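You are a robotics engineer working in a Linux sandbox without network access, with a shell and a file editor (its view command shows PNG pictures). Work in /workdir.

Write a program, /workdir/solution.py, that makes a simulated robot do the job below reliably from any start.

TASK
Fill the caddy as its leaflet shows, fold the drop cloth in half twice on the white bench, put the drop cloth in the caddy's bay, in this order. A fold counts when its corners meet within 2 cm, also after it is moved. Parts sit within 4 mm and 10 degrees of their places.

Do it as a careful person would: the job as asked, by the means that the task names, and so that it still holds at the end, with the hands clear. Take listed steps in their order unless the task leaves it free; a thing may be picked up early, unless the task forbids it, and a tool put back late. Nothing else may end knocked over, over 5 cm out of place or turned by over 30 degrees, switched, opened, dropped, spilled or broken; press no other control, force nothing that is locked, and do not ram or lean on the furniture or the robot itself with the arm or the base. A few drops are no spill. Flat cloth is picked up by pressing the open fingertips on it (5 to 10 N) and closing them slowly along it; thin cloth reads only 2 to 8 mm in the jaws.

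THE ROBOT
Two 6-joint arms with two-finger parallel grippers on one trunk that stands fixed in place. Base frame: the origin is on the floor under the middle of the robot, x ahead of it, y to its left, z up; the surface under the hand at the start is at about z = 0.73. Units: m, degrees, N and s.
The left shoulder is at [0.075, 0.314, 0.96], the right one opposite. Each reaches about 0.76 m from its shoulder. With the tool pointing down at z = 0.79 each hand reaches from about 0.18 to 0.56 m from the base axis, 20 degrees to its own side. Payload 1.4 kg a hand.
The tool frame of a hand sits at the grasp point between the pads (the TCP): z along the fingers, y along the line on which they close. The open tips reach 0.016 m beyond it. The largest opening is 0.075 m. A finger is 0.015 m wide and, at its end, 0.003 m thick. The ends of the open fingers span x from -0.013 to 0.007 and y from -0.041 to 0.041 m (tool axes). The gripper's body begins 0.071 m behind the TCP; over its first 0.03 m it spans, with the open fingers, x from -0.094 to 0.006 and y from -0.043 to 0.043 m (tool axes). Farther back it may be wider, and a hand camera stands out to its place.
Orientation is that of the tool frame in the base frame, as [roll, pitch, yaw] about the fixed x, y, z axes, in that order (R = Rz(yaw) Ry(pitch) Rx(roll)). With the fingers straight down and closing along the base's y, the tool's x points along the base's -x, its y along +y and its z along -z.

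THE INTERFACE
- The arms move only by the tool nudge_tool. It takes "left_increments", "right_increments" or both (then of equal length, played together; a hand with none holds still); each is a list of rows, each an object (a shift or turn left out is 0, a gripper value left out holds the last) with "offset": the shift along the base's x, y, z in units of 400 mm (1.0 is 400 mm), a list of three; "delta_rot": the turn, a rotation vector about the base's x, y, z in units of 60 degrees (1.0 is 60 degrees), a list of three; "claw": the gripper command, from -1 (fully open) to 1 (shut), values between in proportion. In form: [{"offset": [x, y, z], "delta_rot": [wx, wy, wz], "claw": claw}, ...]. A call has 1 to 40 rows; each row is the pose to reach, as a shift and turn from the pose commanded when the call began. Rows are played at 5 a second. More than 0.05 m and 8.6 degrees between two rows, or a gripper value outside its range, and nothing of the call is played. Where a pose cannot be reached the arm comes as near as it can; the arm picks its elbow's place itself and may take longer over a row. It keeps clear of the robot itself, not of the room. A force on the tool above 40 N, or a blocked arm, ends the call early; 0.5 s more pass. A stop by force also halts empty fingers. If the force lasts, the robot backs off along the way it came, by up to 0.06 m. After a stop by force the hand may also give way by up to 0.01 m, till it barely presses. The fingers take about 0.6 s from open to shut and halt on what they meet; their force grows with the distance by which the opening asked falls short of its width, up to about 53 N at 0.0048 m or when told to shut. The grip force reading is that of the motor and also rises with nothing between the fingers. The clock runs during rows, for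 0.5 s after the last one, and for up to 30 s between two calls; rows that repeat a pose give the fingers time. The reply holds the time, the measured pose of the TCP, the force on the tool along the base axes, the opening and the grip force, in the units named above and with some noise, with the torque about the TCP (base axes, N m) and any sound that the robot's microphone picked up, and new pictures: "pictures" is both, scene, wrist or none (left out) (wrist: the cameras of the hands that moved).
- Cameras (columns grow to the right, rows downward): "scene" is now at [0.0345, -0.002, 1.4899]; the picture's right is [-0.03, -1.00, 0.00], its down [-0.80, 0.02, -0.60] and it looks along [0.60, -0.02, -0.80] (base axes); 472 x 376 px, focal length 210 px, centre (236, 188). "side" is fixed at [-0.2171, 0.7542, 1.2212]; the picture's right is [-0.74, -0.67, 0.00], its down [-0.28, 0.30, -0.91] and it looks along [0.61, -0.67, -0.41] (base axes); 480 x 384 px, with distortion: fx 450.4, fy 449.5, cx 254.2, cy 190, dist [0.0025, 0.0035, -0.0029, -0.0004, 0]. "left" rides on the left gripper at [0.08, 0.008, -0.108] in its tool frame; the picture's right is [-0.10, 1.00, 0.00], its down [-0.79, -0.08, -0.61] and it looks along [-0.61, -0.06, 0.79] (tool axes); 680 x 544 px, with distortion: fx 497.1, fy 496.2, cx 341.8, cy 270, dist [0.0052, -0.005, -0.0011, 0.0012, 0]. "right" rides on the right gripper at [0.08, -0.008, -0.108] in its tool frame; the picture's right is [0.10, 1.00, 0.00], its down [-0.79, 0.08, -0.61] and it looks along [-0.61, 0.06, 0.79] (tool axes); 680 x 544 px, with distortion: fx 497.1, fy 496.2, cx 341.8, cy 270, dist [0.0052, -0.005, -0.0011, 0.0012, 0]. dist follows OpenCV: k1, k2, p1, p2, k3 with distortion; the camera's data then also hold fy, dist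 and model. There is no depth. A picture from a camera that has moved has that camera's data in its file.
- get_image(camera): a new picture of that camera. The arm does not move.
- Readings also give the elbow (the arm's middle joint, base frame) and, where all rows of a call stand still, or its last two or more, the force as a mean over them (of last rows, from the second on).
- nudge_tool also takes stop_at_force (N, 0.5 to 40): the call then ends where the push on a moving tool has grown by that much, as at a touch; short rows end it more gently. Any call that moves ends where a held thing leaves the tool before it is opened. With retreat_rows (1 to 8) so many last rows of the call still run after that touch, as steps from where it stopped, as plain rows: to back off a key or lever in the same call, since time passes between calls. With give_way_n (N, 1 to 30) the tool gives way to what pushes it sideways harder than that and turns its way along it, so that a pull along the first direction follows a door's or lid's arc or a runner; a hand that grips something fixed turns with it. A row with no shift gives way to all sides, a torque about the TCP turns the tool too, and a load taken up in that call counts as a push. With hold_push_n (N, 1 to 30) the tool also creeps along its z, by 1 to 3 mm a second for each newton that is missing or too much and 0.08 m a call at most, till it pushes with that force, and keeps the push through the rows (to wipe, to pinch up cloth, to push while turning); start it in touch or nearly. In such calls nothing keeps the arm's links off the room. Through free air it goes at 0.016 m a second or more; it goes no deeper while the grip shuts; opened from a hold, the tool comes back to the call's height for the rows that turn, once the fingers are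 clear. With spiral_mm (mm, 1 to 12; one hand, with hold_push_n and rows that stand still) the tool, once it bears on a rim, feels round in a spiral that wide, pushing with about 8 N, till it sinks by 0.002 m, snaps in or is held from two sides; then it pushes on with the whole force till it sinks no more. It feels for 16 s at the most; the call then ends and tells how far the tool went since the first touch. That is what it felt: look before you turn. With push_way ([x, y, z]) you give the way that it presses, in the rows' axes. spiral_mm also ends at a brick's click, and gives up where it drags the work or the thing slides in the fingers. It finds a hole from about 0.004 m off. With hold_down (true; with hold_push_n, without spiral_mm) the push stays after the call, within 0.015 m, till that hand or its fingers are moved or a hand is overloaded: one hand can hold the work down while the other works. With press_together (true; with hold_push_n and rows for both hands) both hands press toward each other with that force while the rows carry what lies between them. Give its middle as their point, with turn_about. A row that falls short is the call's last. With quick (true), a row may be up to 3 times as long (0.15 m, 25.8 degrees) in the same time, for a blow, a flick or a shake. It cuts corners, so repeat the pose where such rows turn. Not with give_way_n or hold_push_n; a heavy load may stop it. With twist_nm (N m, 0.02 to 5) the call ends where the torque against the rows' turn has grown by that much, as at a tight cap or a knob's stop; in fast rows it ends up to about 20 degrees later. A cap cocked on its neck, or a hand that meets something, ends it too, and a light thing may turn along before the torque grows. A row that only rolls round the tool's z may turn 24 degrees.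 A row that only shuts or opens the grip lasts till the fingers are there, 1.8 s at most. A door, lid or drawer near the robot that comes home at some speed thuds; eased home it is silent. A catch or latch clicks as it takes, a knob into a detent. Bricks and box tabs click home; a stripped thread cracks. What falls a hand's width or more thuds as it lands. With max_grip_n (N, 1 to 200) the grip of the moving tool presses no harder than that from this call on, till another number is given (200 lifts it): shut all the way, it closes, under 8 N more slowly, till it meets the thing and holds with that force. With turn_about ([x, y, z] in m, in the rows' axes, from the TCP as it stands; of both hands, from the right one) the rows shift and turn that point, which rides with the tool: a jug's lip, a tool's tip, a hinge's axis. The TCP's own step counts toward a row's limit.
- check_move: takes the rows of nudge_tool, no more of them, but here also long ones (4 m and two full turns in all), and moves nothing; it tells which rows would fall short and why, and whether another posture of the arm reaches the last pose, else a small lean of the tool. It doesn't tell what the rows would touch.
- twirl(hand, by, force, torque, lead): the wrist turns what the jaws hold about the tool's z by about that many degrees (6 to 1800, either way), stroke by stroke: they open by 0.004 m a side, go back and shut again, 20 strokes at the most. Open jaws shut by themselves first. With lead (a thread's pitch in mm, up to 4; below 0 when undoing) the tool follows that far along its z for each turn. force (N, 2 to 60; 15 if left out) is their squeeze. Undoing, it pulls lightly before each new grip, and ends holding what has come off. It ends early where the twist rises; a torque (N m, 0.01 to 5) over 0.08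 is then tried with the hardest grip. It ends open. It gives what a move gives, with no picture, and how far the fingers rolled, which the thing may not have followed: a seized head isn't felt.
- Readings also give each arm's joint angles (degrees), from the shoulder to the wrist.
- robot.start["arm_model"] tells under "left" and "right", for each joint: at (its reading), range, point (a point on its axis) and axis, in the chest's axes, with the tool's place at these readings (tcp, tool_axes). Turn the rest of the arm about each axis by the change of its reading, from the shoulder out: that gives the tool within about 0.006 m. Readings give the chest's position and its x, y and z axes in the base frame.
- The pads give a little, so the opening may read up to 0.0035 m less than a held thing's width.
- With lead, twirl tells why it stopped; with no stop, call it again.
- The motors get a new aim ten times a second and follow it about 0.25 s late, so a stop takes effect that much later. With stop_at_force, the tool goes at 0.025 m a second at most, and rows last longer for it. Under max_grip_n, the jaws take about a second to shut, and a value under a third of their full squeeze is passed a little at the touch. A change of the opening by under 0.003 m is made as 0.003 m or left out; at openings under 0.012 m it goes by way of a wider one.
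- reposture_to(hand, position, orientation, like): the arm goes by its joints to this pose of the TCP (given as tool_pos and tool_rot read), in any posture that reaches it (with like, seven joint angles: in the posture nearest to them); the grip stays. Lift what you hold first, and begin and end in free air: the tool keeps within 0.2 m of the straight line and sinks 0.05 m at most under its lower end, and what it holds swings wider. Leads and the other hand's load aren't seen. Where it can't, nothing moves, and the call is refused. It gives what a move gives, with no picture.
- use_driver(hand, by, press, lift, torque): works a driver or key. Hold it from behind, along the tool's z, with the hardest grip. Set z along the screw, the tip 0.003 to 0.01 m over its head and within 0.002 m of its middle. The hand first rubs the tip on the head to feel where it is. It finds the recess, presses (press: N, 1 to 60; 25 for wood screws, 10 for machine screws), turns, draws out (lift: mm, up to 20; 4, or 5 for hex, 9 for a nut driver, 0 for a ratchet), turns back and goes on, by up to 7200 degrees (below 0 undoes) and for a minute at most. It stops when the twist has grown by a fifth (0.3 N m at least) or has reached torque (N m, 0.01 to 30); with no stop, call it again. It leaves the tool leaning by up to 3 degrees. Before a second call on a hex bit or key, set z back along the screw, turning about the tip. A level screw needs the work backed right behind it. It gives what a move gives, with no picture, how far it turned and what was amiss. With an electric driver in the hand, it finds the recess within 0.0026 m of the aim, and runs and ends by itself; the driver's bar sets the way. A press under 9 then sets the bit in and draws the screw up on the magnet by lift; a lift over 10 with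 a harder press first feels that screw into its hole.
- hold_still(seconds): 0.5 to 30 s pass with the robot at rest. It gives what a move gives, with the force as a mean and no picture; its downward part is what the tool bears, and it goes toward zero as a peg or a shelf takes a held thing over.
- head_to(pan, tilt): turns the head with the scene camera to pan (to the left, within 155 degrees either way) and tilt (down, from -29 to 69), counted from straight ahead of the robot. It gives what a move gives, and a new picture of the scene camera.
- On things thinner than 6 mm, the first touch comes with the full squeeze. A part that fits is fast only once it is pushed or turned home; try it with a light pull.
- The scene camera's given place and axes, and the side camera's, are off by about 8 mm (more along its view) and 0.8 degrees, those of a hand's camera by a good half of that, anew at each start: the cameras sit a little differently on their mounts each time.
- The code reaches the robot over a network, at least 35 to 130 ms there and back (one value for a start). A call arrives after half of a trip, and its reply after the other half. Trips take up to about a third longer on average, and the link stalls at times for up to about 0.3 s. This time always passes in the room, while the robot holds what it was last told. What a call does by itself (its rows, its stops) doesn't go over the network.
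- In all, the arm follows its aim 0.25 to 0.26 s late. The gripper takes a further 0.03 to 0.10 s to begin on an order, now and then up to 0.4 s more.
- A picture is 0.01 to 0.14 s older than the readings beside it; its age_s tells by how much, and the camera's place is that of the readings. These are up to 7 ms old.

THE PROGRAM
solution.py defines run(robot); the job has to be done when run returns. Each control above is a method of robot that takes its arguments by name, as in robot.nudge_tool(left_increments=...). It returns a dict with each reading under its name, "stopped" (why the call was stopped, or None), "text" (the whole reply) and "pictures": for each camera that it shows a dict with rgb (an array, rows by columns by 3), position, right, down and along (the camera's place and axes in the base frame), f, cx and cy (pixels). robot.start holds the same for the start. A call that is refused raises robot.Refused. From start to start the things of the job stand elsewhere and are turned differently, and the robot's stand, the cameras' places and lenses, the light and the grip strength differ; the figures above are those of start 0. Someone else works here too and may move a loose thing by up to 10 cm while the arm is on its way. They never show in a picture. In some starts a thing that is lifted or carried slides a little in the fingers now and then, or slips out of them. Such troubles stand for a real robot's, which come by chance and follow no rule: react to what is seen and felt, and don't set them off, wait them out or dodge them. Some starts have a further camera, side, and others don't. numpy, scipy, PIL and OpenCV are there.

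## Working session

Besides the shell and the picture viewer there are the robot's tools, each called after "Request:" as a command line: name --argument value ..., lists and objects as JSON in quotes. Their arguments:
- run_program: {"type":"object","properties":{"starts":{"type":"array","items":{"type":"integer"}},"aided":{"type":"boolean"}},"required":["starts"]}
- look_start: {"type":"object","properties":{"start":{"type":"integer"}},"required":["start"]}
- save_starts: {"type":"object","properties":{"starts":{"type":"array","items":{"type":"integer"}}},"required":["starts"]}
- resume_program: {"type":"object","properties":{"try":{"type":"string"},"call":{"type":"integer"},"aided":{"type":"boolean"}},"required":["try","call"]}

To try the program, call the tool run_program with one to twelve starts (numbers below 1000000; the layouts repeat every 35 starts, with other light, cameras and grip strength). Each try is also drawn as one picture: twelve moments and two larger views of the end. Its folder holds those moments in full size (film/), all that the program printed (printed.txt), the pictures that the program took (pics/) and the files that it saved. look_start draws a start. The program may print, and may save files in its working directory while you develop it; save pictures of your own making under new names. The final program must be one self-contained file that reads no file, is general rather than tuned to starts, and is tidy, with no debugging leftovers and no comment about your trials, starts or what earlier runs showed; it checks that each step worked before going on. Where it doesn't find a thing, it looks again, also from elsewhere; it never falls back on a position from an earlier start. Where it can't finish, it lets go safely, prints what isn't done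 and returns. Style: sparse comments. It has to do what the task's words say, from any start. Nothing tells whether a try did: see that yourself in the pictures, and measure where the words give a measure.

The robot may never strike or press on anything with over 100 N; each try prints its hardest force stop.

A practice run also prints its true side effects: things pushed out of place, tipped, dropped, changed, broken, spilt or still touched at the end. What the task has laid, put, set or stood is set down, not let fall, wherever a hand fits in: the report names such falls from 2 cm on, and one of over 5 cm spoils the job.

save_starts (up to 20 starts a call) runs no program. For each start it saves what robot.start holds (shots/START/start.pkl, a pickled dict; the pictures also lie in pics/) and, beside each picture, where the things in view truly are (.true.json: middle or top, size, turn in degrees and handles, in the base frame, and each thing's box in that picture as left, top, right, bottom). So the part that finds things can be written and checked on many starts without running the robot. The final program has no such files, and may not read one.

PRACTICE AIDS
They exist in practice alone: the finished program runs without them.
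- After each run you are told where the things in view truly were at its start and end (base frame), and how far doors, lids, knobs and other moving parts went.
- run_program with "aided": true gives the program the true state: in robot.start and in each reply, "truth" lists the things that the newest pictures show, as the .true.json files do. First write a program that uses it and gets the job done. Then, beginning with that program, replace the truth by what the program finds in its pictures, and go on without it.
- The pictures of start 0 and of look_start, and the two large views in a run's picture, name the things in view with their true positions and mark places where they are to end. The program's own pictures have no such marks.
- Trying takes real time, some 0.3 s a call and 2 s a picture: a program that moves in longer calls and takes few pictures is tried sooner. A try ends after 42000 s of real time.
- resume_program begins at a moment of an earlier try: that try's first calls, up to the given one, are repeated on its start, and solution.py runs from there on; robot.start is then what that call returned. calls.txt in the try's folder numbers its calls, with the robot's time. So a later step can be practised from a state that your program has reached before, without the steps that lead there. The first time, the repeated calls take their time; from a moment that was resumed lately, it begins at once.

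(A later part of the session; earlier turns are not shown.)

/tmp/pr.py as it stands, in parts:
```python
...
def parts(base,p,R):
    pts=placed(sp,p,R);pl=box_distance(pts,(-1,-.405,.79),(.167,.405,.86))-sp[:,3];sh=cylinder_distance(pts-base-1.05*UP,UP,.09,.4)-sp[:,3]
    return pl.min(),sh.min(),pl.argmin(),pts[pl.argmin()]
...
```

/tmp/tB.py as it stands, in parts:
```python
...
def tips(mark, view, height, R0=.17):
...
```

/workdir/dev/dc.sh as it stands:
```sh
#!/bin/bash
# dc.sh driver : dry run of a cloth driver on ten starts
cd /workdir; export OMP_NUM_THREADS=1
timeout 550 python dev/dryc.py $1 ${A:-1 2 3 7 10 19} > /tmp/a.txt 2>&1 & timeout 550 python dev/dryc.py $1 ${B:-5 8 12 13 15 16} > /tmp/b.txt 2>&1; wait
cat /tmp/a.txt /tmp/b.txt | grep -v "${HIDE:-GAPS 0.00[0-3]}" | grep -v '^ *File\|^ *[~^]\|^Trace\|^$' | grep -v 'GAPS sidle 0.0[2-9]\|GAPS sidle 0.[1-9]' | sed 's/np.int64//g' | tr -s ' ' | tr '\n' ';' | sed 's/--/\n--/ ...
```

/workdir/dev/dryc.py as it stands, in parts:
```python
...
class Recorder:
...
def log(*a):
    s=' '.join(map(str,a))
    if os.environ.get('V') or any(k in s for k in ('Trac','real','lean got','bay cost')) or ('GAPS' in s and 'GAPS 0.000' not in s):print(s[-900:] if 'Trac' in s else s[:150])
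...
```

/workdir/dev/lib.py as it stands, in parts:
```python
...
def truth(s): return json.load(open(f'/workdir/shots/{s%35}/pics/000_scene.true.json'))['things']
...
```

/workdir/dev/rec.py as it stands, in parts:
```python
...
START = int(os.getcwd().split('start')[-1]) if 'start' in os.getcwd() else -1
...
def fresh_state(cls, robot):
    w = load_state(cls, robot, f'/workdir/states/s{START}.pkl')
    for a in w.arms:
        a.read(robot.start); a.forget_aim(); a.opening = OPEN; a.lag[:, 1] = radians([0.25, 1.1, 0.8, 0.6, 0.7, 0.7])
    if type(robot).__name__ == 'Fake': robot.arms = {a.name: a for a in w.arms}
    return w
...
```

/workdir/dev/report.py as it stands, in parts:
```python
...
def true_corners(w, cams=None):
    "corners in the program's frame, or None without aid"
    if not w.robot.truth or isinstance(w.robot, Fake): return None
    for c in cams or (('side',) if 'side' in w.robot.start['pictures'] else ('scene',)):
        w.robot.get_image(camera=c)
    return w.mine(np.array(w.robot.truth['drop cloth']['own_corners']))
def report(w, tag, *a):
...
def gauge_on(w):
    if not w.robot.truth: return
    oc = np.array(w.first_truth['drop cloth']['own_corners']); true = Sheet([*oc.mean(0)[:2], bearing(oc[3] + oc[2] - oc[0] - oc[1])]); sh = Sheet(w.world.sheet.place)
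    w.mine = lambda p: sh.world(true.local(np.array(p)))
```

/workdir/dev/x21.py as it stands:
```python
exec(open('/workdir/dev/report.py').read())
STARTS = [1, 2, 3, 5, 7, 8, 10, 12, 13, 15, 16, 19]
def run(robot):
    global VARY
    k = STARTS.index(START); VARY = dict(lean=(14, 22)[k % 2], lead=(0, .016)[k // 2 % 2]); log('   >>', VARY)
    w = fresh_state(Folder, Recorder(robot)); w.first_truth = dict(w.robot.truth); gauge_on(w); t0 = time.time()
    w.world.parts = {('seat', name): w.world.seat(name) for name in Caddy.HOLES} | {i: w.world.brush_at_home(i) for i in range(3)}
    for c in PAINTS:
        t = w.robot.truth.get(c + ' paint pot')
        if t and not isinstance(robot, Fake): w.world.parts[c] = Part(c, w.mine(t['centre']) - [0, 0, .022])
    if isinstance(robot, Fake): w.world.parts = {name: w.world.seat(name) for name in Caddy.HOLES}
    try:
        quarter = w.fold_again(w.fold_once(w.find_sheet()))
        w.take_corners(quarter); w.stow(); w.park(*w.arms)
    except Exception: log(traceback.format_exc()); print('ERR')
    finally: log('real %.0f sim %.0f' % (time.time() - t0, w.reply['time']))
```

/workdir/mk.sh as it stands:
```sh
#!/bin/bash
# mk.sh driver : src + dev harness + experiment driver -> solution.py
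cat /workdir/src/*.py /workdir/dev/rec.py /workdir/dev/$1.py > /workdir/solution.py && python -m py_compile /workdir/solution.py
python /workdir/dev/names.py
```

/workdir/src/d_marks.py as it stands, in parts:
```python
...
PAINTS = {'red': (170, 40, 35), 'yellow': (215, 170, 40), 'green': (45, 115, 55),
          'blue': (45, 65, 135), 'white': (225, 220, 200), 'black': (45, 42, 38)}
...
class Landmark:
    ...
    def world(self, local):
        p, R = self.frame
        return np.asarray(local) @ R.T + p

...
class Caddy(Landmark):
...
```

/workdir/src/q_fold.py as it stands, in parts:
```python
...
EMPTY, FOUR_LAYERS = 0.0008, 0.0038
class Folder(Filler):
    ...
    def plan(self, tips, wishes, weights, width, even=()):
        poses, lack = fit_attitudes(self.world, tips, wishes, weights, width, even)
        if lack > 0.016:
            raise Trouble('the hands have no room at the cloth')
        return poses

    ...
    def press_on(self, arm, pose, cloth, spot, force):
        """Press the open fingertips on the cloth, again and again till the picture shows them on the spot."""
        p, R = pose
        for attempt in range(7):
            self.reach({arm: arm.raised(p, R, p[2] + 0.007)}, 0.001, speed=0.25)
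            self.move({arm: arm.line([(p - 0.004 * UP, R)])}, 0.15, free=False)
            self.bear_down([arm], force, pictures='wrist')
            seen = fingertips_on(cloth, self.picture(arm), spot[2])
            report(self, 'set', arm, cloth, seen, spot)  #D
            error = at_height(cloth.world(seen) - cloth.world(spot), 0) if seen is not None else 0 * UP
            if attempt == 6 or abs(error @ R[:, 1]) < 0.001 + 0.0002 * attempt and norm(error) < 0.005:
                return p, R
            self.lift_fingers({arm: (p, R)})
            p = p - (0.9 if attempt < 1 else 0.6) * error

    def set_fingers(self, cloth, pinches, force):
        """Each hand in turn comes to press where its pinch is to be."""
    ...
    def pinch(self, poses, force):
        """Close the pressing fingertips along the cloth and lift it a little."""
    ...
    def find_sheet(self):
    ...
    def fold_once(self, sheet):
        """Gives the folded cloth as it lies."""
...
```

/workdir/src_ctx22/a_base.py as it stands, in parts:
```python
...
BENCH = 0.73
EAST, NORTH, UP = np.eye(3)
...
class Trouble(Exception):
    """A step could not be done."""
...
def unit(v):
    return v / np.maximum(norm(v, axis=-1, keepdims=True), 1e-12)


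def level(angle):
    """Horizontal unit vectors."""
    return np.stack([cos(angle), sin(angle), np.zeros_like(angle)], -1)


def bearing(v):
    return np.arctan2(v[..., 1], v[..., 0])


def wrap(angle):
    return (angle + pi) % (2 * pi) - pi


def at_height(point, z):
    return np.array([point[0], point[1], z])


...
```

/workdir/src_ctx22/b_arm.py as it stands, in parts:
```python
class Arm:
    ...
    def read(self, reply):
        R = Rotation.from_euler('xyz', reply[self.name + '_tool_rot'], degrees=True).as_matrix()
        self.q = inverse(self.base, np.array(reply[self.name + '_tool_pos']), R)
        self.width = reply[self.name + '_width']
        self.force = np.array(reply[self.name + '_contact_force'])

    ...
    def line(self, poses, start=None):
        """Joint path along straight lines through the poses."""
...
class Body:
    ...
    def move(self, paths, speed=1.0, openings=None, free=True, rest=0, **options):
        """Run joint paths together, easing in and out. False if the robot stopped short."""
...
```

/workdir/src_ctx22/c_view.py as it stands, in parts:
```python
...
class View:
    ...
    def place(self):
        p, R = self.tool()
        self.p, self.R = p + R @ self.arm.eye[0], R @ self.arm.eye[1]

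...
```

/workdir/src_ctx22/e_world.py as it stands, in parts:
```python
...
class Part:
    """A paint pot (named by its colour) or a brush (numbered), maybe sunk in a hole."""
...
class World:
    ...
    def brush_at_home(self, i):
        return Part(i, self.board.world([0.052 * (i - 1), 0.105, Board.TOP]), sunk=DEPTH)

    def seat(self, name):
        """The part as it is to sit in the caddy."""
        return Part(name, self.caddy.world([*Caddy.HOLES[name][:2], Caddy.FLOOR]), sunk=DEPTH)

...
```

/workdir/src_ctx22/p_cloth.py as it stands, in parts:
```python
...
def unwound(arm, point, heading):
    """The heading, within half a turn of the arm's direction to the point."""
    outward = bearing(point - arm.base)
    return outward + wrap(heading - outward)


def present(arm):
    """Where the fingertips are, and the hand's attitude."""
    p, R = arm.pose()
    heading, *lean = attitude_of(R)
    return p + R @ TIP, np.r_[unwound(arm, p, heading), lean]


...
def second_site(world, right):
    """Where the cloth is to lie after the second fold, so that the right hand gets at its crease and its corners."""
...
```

View /tmp/s.png

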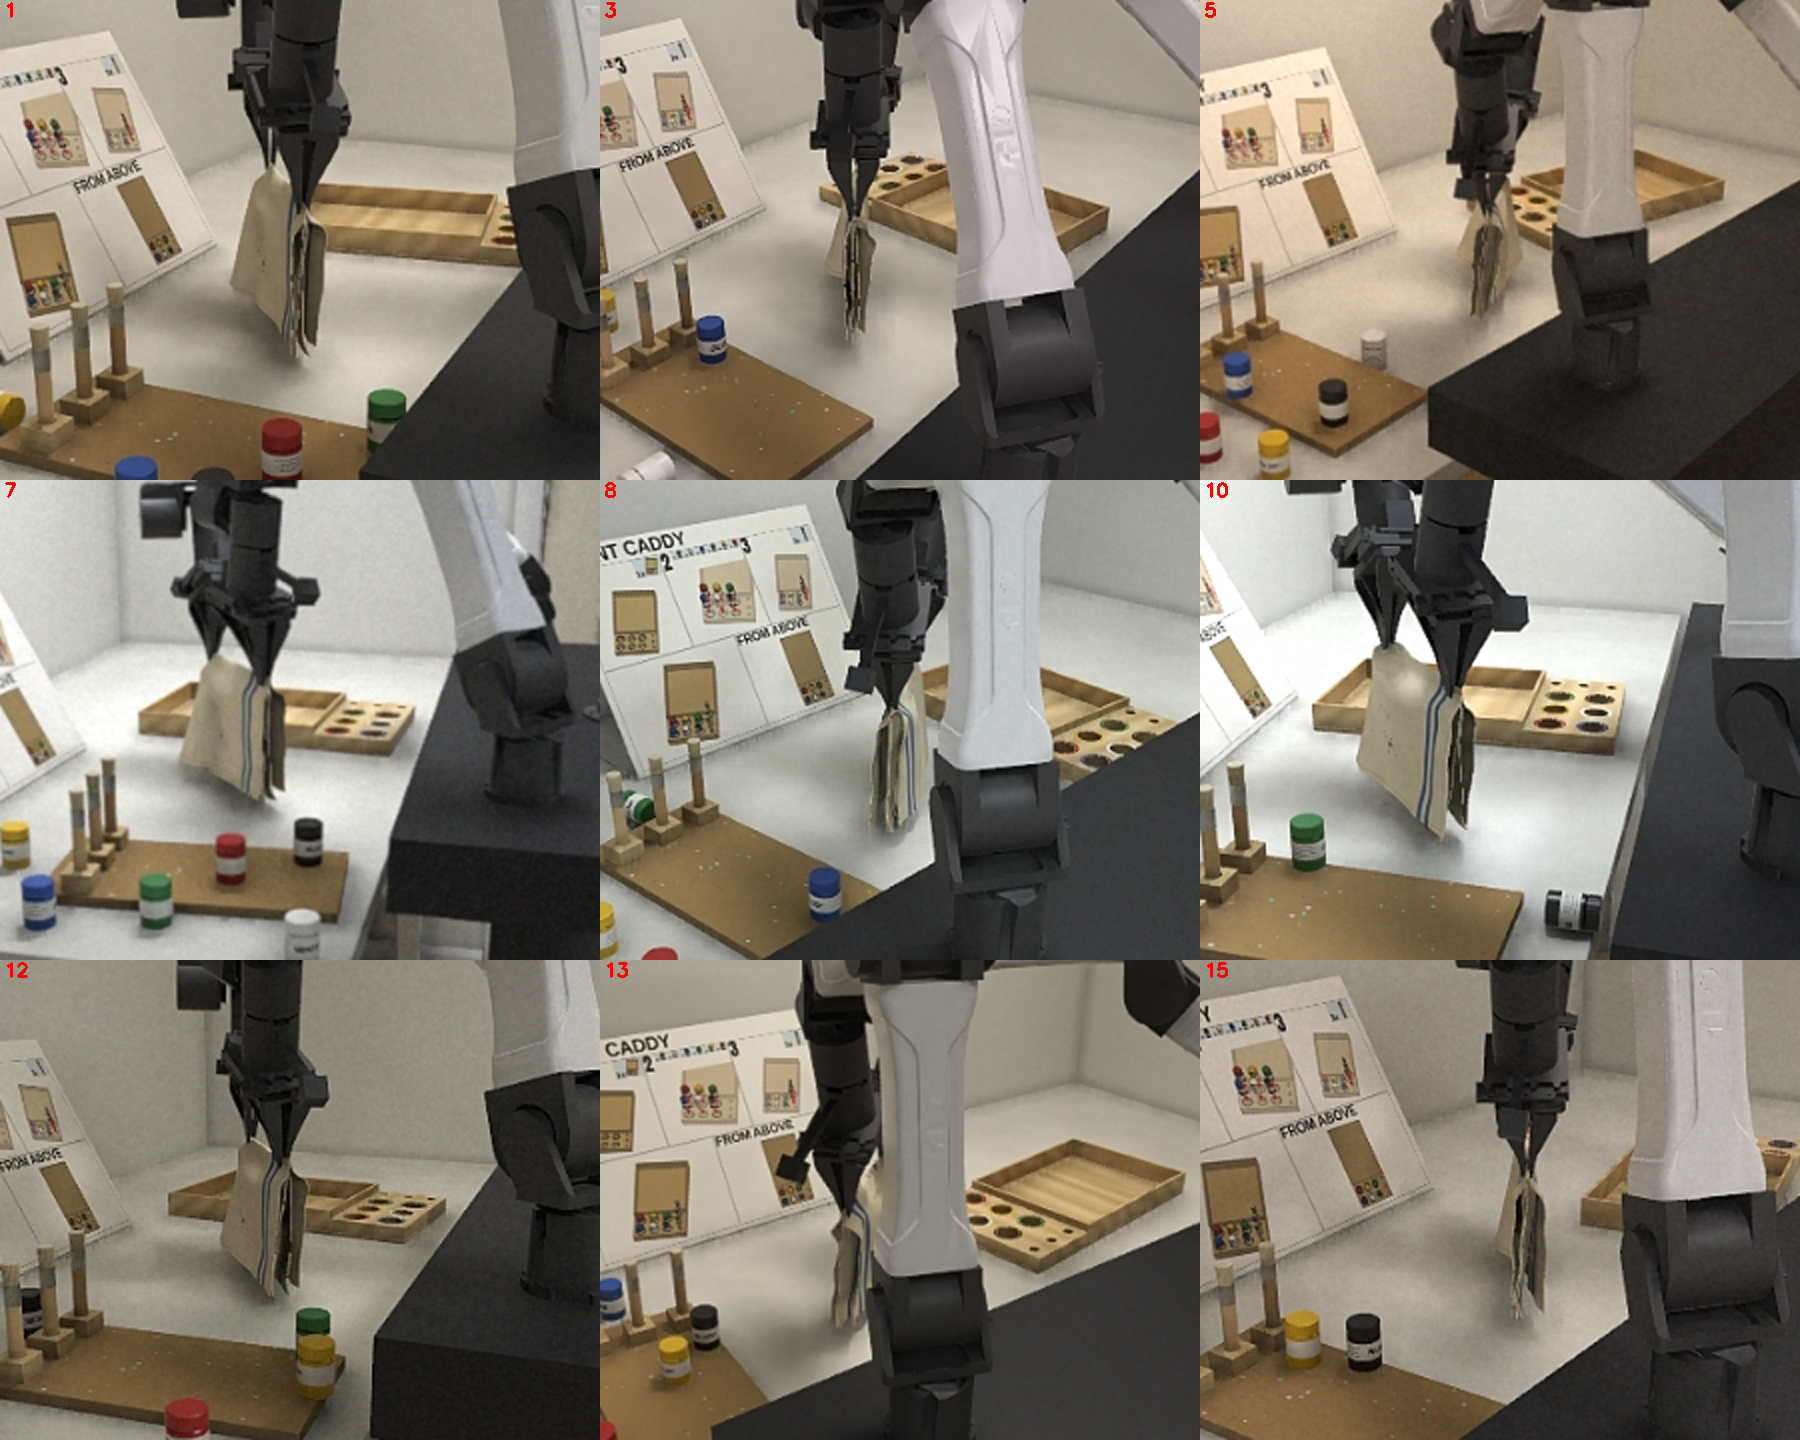

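```bash
cd /workdir && cat > dev/x22.py <<'E'
exec(open('/workdir/dev/report.py').read())
import json
STARTS = [1, 2, 3, 5, 7, 8, 10, 12, 13, 15, 16, 19]
VARY = {}
ZERO = dict(pull=0, tilt=0, leanL=0, leanR=0, rollL=0, rollR=0, yawL=0, skew=0, depth=30, speed=.25)
def draw(rng):
    u = rng.uniform
    return dict(pull=u(-8, 9), tilt=u(-20, 20), leanL=u(-18, 8), leanR=u(-12, 8), rollL=u(-20, 35), rollR=u(-20, 35), yawL=u(-20, 20), skew=u(-35, 35), depth=u(10, 48), speed=np.exp(u(np.log(.1), np.log(.7))))
class Scan(Folder):
    def state(s):
        (pl, al), (pr, ar) = present(s.left), present(s.right); u = unit(at_height(pr - pl, 0)); v = s.way
        return np.r_[1000 * (norm(pl - pr) - s.span), 1000 * (pl - pr)[2], np.degrees([wrap(al[0] - bearing(u)), al[1:] @ u[:2], -al[1:] @ v[:2], wrap(ar[0] - bearing(-u)), -ar[1:] @ u[:2], -ar[1:] @ v[:2]])]
    def grab_base(s):
        (pl, al), (pr, ar) = present(s.left), present(s.right); u = unit(at_height(pr - pl, 0)); s.span = norm(at_height(pr - pl, 0))
        s.base = {s.left: (wrap(al[0] - bearing(u)), al[1:] @ u[:2]), s.right: (wrap(ar[0] - bearing(-u)), -ar[1:] @ u[:2])}
    def corners(s):
        c = true_corners(s)
        return np.zeros((4, 3)) if c is None else 1000 * (c - c.mean(0)) @ np.c_[s.u, s.way, UP]
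    def result(s, tag, V, st, hang):
        c = s.corners(); sp = max(norm(p - q) for p in c for q in c)
        e, xo = (c[3] - c[0] + c[2] - c[1])[:2] / 2
        log('   SCAN', json.dumps(dict(tag=tag, n=s.robot.n, V=V, state=np.round(st, 1).tolist(), hang=hang.round(1).tolist(), laid=c.round(1).tolist(), e=-e, xo=xo, spread=sp, w=[a.width for a in s.arms])))
        return -e, xo, sp
    def redrape(s, tag, hang, goal, drag, V):
        way, u = s.way, s.u
        begin, top = goal - (hang + drag + 0.02) * way, BENCH + hang + 0.024
        low = top + abs(V['tilt']) / 2000
        bent = at_height(begin + 0.04 * way + 0.04 * np.tan(radians(V['skew'])) * u, top - 0.012 - V['depth'] / 1000); end = at_height(goal, BENCH + 0.009)
        cs = np.array([end, at_height(goal - .4 * hang * way, BENCH + .5 * hang), at_height(goal - .8 * hang * way, BENCH + .9 * hang), at_height(begin, low + .008), at_height(begin, low - .012), *np.linspace(bent, end, 5)])
        odd = np.array([0, .4, .8, 1, 1, 1, .7, .4, .2, 0]); tips, wishes = {}, {}
        for arm, k in ((s.left, 'L'), (s.right, 'R')):
            inward = u * arm.side; yaw0, lean0 = s.base[arm]
            t = cs - np.outer(s.span / 2 + odd * V['pull'] / 2000, inward) + np.outer(odd * V['tilt'] / 2000 * arm.side, UP)
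            roll = radians(odd * V['roll' + k] + 35 * np.array([1, .6, .2, 0, 0, 0, .25, .5, .75, 1]))
            lean = np.outer(lean0 + radians(odd * V['lean' + k]), inward) - np.outer(roll, way)
            w = np.c_[unwound(arm, t[4], bearing(inward) + yaw0) + radians(odd * V['yawL']) * (k == 'L'), lean[:, :2]]
            t[0], w[0] = present(arm); w[:, 0] = w[0, 0] + wrap(w[:, 0] - w[0, 0]); tips[arm], wishes[arm] = t, w
        poses = s.plan(tips, wishes, np.array([(10, 10, 10)] + [(.8, .4, .4)] * 2 + [(1.6, 1.2, 1.2)] * 3 + [(.8, .4, .4)] * 4), 0)
        s.move({a: a.line(list(zip(p, R))[1:4]) for a, (p, R) in poses.items()}, .6, rest=2)
        s.move({a: a.line([(p[4], R[4])]) for a, (p, R) in poses.items()}, .25, rest=2)
        st, hung = s.state(), s.corners()
        s.move({a: a.line([(p[5], R[5])]) for a, (p, R) in poses.items()}, V['speed'])
        s.move({a: a.line(list(zip(p, R))[6:]) for a, (p, R) in poses.items()}, .45, rest=1)
        if min(a.width for a in s.arms) < EMPTY: raise Trouble('slipped')
        return s.result(tag, V, st, hung)
    def drape(s, hang, goal, way, spin, drag):
        first = hang > .15; s.grab_base(); s.way = way
        super().drape(hang, goal, way, spin, drag)
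        s.u = unit(at_height(present(s.right)[0] - present(s.left)[0], 0)); s.u = unit(s.u - (s.u @ way) * way)
        tag = 'one' if first else 'two'; e, xo, sp = s.result(tag + '0', ZERO, np.zeros(8), np.zeros((4, 3)))
        if not first and sp > 70: raise Trouble('no catch')
        tried = []
        for i in range(7 if first else 12):
            V = draw(s.rng) if first or i not in (0, 11) else ZERO
            try: e, xo, sp = s.redrape(tag, hang, goal, drag, V)
            except Trouble as t:
                log('   >> skip', t)
                if 'room' not in str(t) and 'reach' not in str(t): raise
                continue
            tried.append((abs(e) + .25 * abs(xo), i, V))
        if first:
            for _, _, V in (sorted(tried)[:2] * 2)[:3]:
                if abs(e) < 1 and -2 < xo < 6: break
                e, xo, sp = s.redrape('one', hang, goal, drag, V)
            s.e = e / 1000
    def fold_again(s, half):
        site = second_site(s.world, s.right); yaw, way = site.place[2], level(site.place[2] + pi / 2)
        poses = s.set_fingers(half, {s.right: ((0.178, -0.0005, 0.003), pi, 26, 0.043), s.left: ((VARY['x'], s.e / 2 - .0003, 0.002), 0, 27, 0.0405)}, 9)
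        s.pinch(poses, 9)
        s.drape(0.128, site.world([0.0915, 0.135, 0]), way, yaw - half.place[2], 0.025)
def run(robot):
    k = STARTS.index(START); VARY['x'] = (.016, .019)[k % 2]; log('   >>', VARY)
    w = fresh_state(Scan, Recorder(robot)); w.first_truth = dict(w.robot.truth); gauge_on(w); t0 = time.time(); w.rng = np.random.default_rng(START)
    w.world.parts = {('seat', name): w.world.seat(name) for name in Caddy.HOLES} | {i: w.world.brush_at_home(i) for i in range(3)}
    for c in PAINTS:
        t = w.robot.truth.get(c + ' paint pot')
        if t and not isinstance(robot, Fake): w.world.parts[c] = Part(c, w.mine(t['centre']) - [0, 0, .022])
    if isinstance(robot, Fake): w.world.parts = {name: w.world.seat(name) for name in Caddy.HOLES}
    try: w.fold_again(w.fold_once(w.find_sheet()))
    except Exception: log(traceback.format_exc()); print('ERR')
    finally: log('real %.0f sim %.0f' % (time.time() - t0, w.reply['time']))
E
python - <<'E'
p='/workdir/src/q_fold.py';s=open(p).read()
s=s.replace("and norm(error) < 0.005:","and norm(error) < 0.0028 + 0.0003 * attempt:")
s=s.replace("            p = p - (0.9 if attempt < 1 else 0.6) * error","            p = p - (0.8 if attempt < 1 else 0.5) * error")
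open(p,'w').write(s)
E
./mk.sh x22; HIDE="GAPS\|SCAN" A="1 3 7 10" B="2 13 15 16" timeout 570 dev/dc.sh x22 2>&1 | tail -60 | cut -c1-320; grep SCAN /tmp/a.txt | python -c "
import sys,json
for l in list(sys.stdin)[:23]:
    d=json.loads(l.split('SCAN')[1]);print(d['tag'],[round(v) for v in d['V'].values()],d['state'])"
```

```text
names ok

-- 1;real 94 sim 334;
-- 3;real 248 sim 333;
-- 7;real 46 sim 321;
-- 10;real 47 sim 336;
-- 2;real 72 sim 325;
-- 13;real 77 sim 329;
-- 15;real 56 sim 321;
-- 16;real 61 sim 326;
```

```bash
cd /workdir; cat dev/dryc.py; grep -c . /tmp/a.txt; grep "GAPS 0" /tmp/a.txt | head -20 | cut -c1-200; ls /tmp/*.txt | head -20
```

```text
# dry run of a cloth driver with an ideal robot: dryc.py driver start...
exec(open('/workdir/dev/lib.py').read());exec(open('/workdir/dev/fake.py').read());exec(open('/workdir/dev/rec.py').read())
class Recorder:
    def __new__(c,r):return r
exec(open(f'/workdir/dev/{sys.argv[1]}.py').read())
Arm.learn=lambda *a:None
find_cloth=lambda g,*a:(g,1.)
find_landmark=lambda g,v,r:(g,1.)
fingertips_on=lambda *a:None
_t=Fake.nudge_tool
def _n(s,**k):
    r=_t(s,**k)
    for h in('left','right'):r[h+'_width']=s.r[h+'_width']=max(.0045,r[h+'_width'])
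    return r
Fake.nudge_tool=_n
Worker.picture=lambda s,a:None
def log(*a):
    s=' '.join(map(str,a))
    if os.environ.get('V') or any(k in s for k in ('Trac','real','lean got','bay cost')) or ('GAPS' in s and 'GAPS 0.000' not in s):print(s[-900:] if 'Trac' in s else s[:150])
def note(*a):pass
for START in map(int,sys.argv[2:]):
    print('--',START);run(Fake(START))
110
   GAPS 0.001  -2/4 -3/10 0/45 0/45 | 0/0 0/0 0/0 0/0
   GAPS 0.001  17/18 12/12 1/45 1/45 | 0/0 0/0 0/0 0/0
   GAPS 0.001  8/32 5/30 1/47 1/47 | 0/0 0/0 0/0 0/0
   GAPS 0.001  20/22 17/14 0/45 0/45 | 0/0 0/0 0/0 0/0
   GAPS 0.001  10/29 4/24 1/45 1/45 | 0/0 0/0 0/0 0/0
   GAPS 0.001  -2/8 -2/12 0/45 0/45 | 0/0 0/0 0/0 0/0
   GAPS 0.001  20/26 13/21 1/45 1/45 | 0/0 0/0 0/0 0/0
   GAPS 0.001  3/7 12/19 10/17 5/8 | -8/5 -37/24 -30/29 -22/52
   GAPS 0.002  2/13 4/13 8/7 8/7 | -34/23 -27/27 -17/52 -17/52
   GAPS 0.001  0/3 0/6 12/14 12/14 | -33/25 -30/18 -16/52 -16/52
   GAPS 0.003  0/3 1/2 4/5 4/5 | -30/28 -26/18 -18/52 -18/52
   GAPS 0.006 (np.int64(18), np.int64(4)) 3/18 5/10 6/7 6/7 | -36/17 -28/23 -16/52 -16/52
   GAPS 0.002  0/5 7/15 7/9 7/9 | -33/26 -26/27 -17/52 -17/52
   GAPS 0.002  18/11 10/14 9/8 9/8 | -40/22 -29/26 -18/53 -18/53
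   GAPS 0.002  17/28 4/12 5/6 5/6 | -35/20 -26/25 -18/52 -18/52
   GAPS 0.002  3/11 2/5 12/10 12/10 | -31/35 -28/38 -18/52 -18/52
   GAPS 0.002  0/19 5/17 11/14 11/14 | -32/30 -25/33 -17/52 -17/52
   GAPS 0.006 (np.int64(7), np.int64(9)) 8/26 25/48 10/17 10/17 | -35/39 -29/38 -20/56 -20/56
   GAPS 0.003  2/9 3/2 14/10 14/10 | -35/23 -30/29 -16/52 -16/52
   GAPS 0.002  2/13 4/13 8/7 8/7 | -34/23 -27/27 -17/52 -17/52
/tmp/a.txt
/tmp/b.txt
/tmp/d1.txt
/tmp/d2.txt
/tmp/k1.txt
/tmp/k2.txt
/tmp/p1.txt
/tmp/p2.txt
```

```bash
cd /workdir && python - <<'E'
p='dev/x22.py';s=open(p).read()
s=s.replace("VARY = {}\n","VARY = {}\n_src = open('/workdir/src/p_cloth.py').read(); exec(_src[_src.index('def fit_attitudes'):_src.index('def first_site')].replace('lacks.max() < 0.004', 'lacks.max() < 0.012').replace('max_nfev=40', 'max_nfev=25'))\n")
open(p,'w').write(s)
E
./mk.sh x22; HIDE="GAPS\|SCAN" A="1 3" B="2 13" timeout 570 dev/dc.sh x22 2>&1 | tail -60 | cut -c1-320
```

```text
names ok

-- 1;real 47 sim 334;
-- 3;real 48 sim 342;
-- 2;real 50 sim 326;
-- 13;real 60 sim 329;
```

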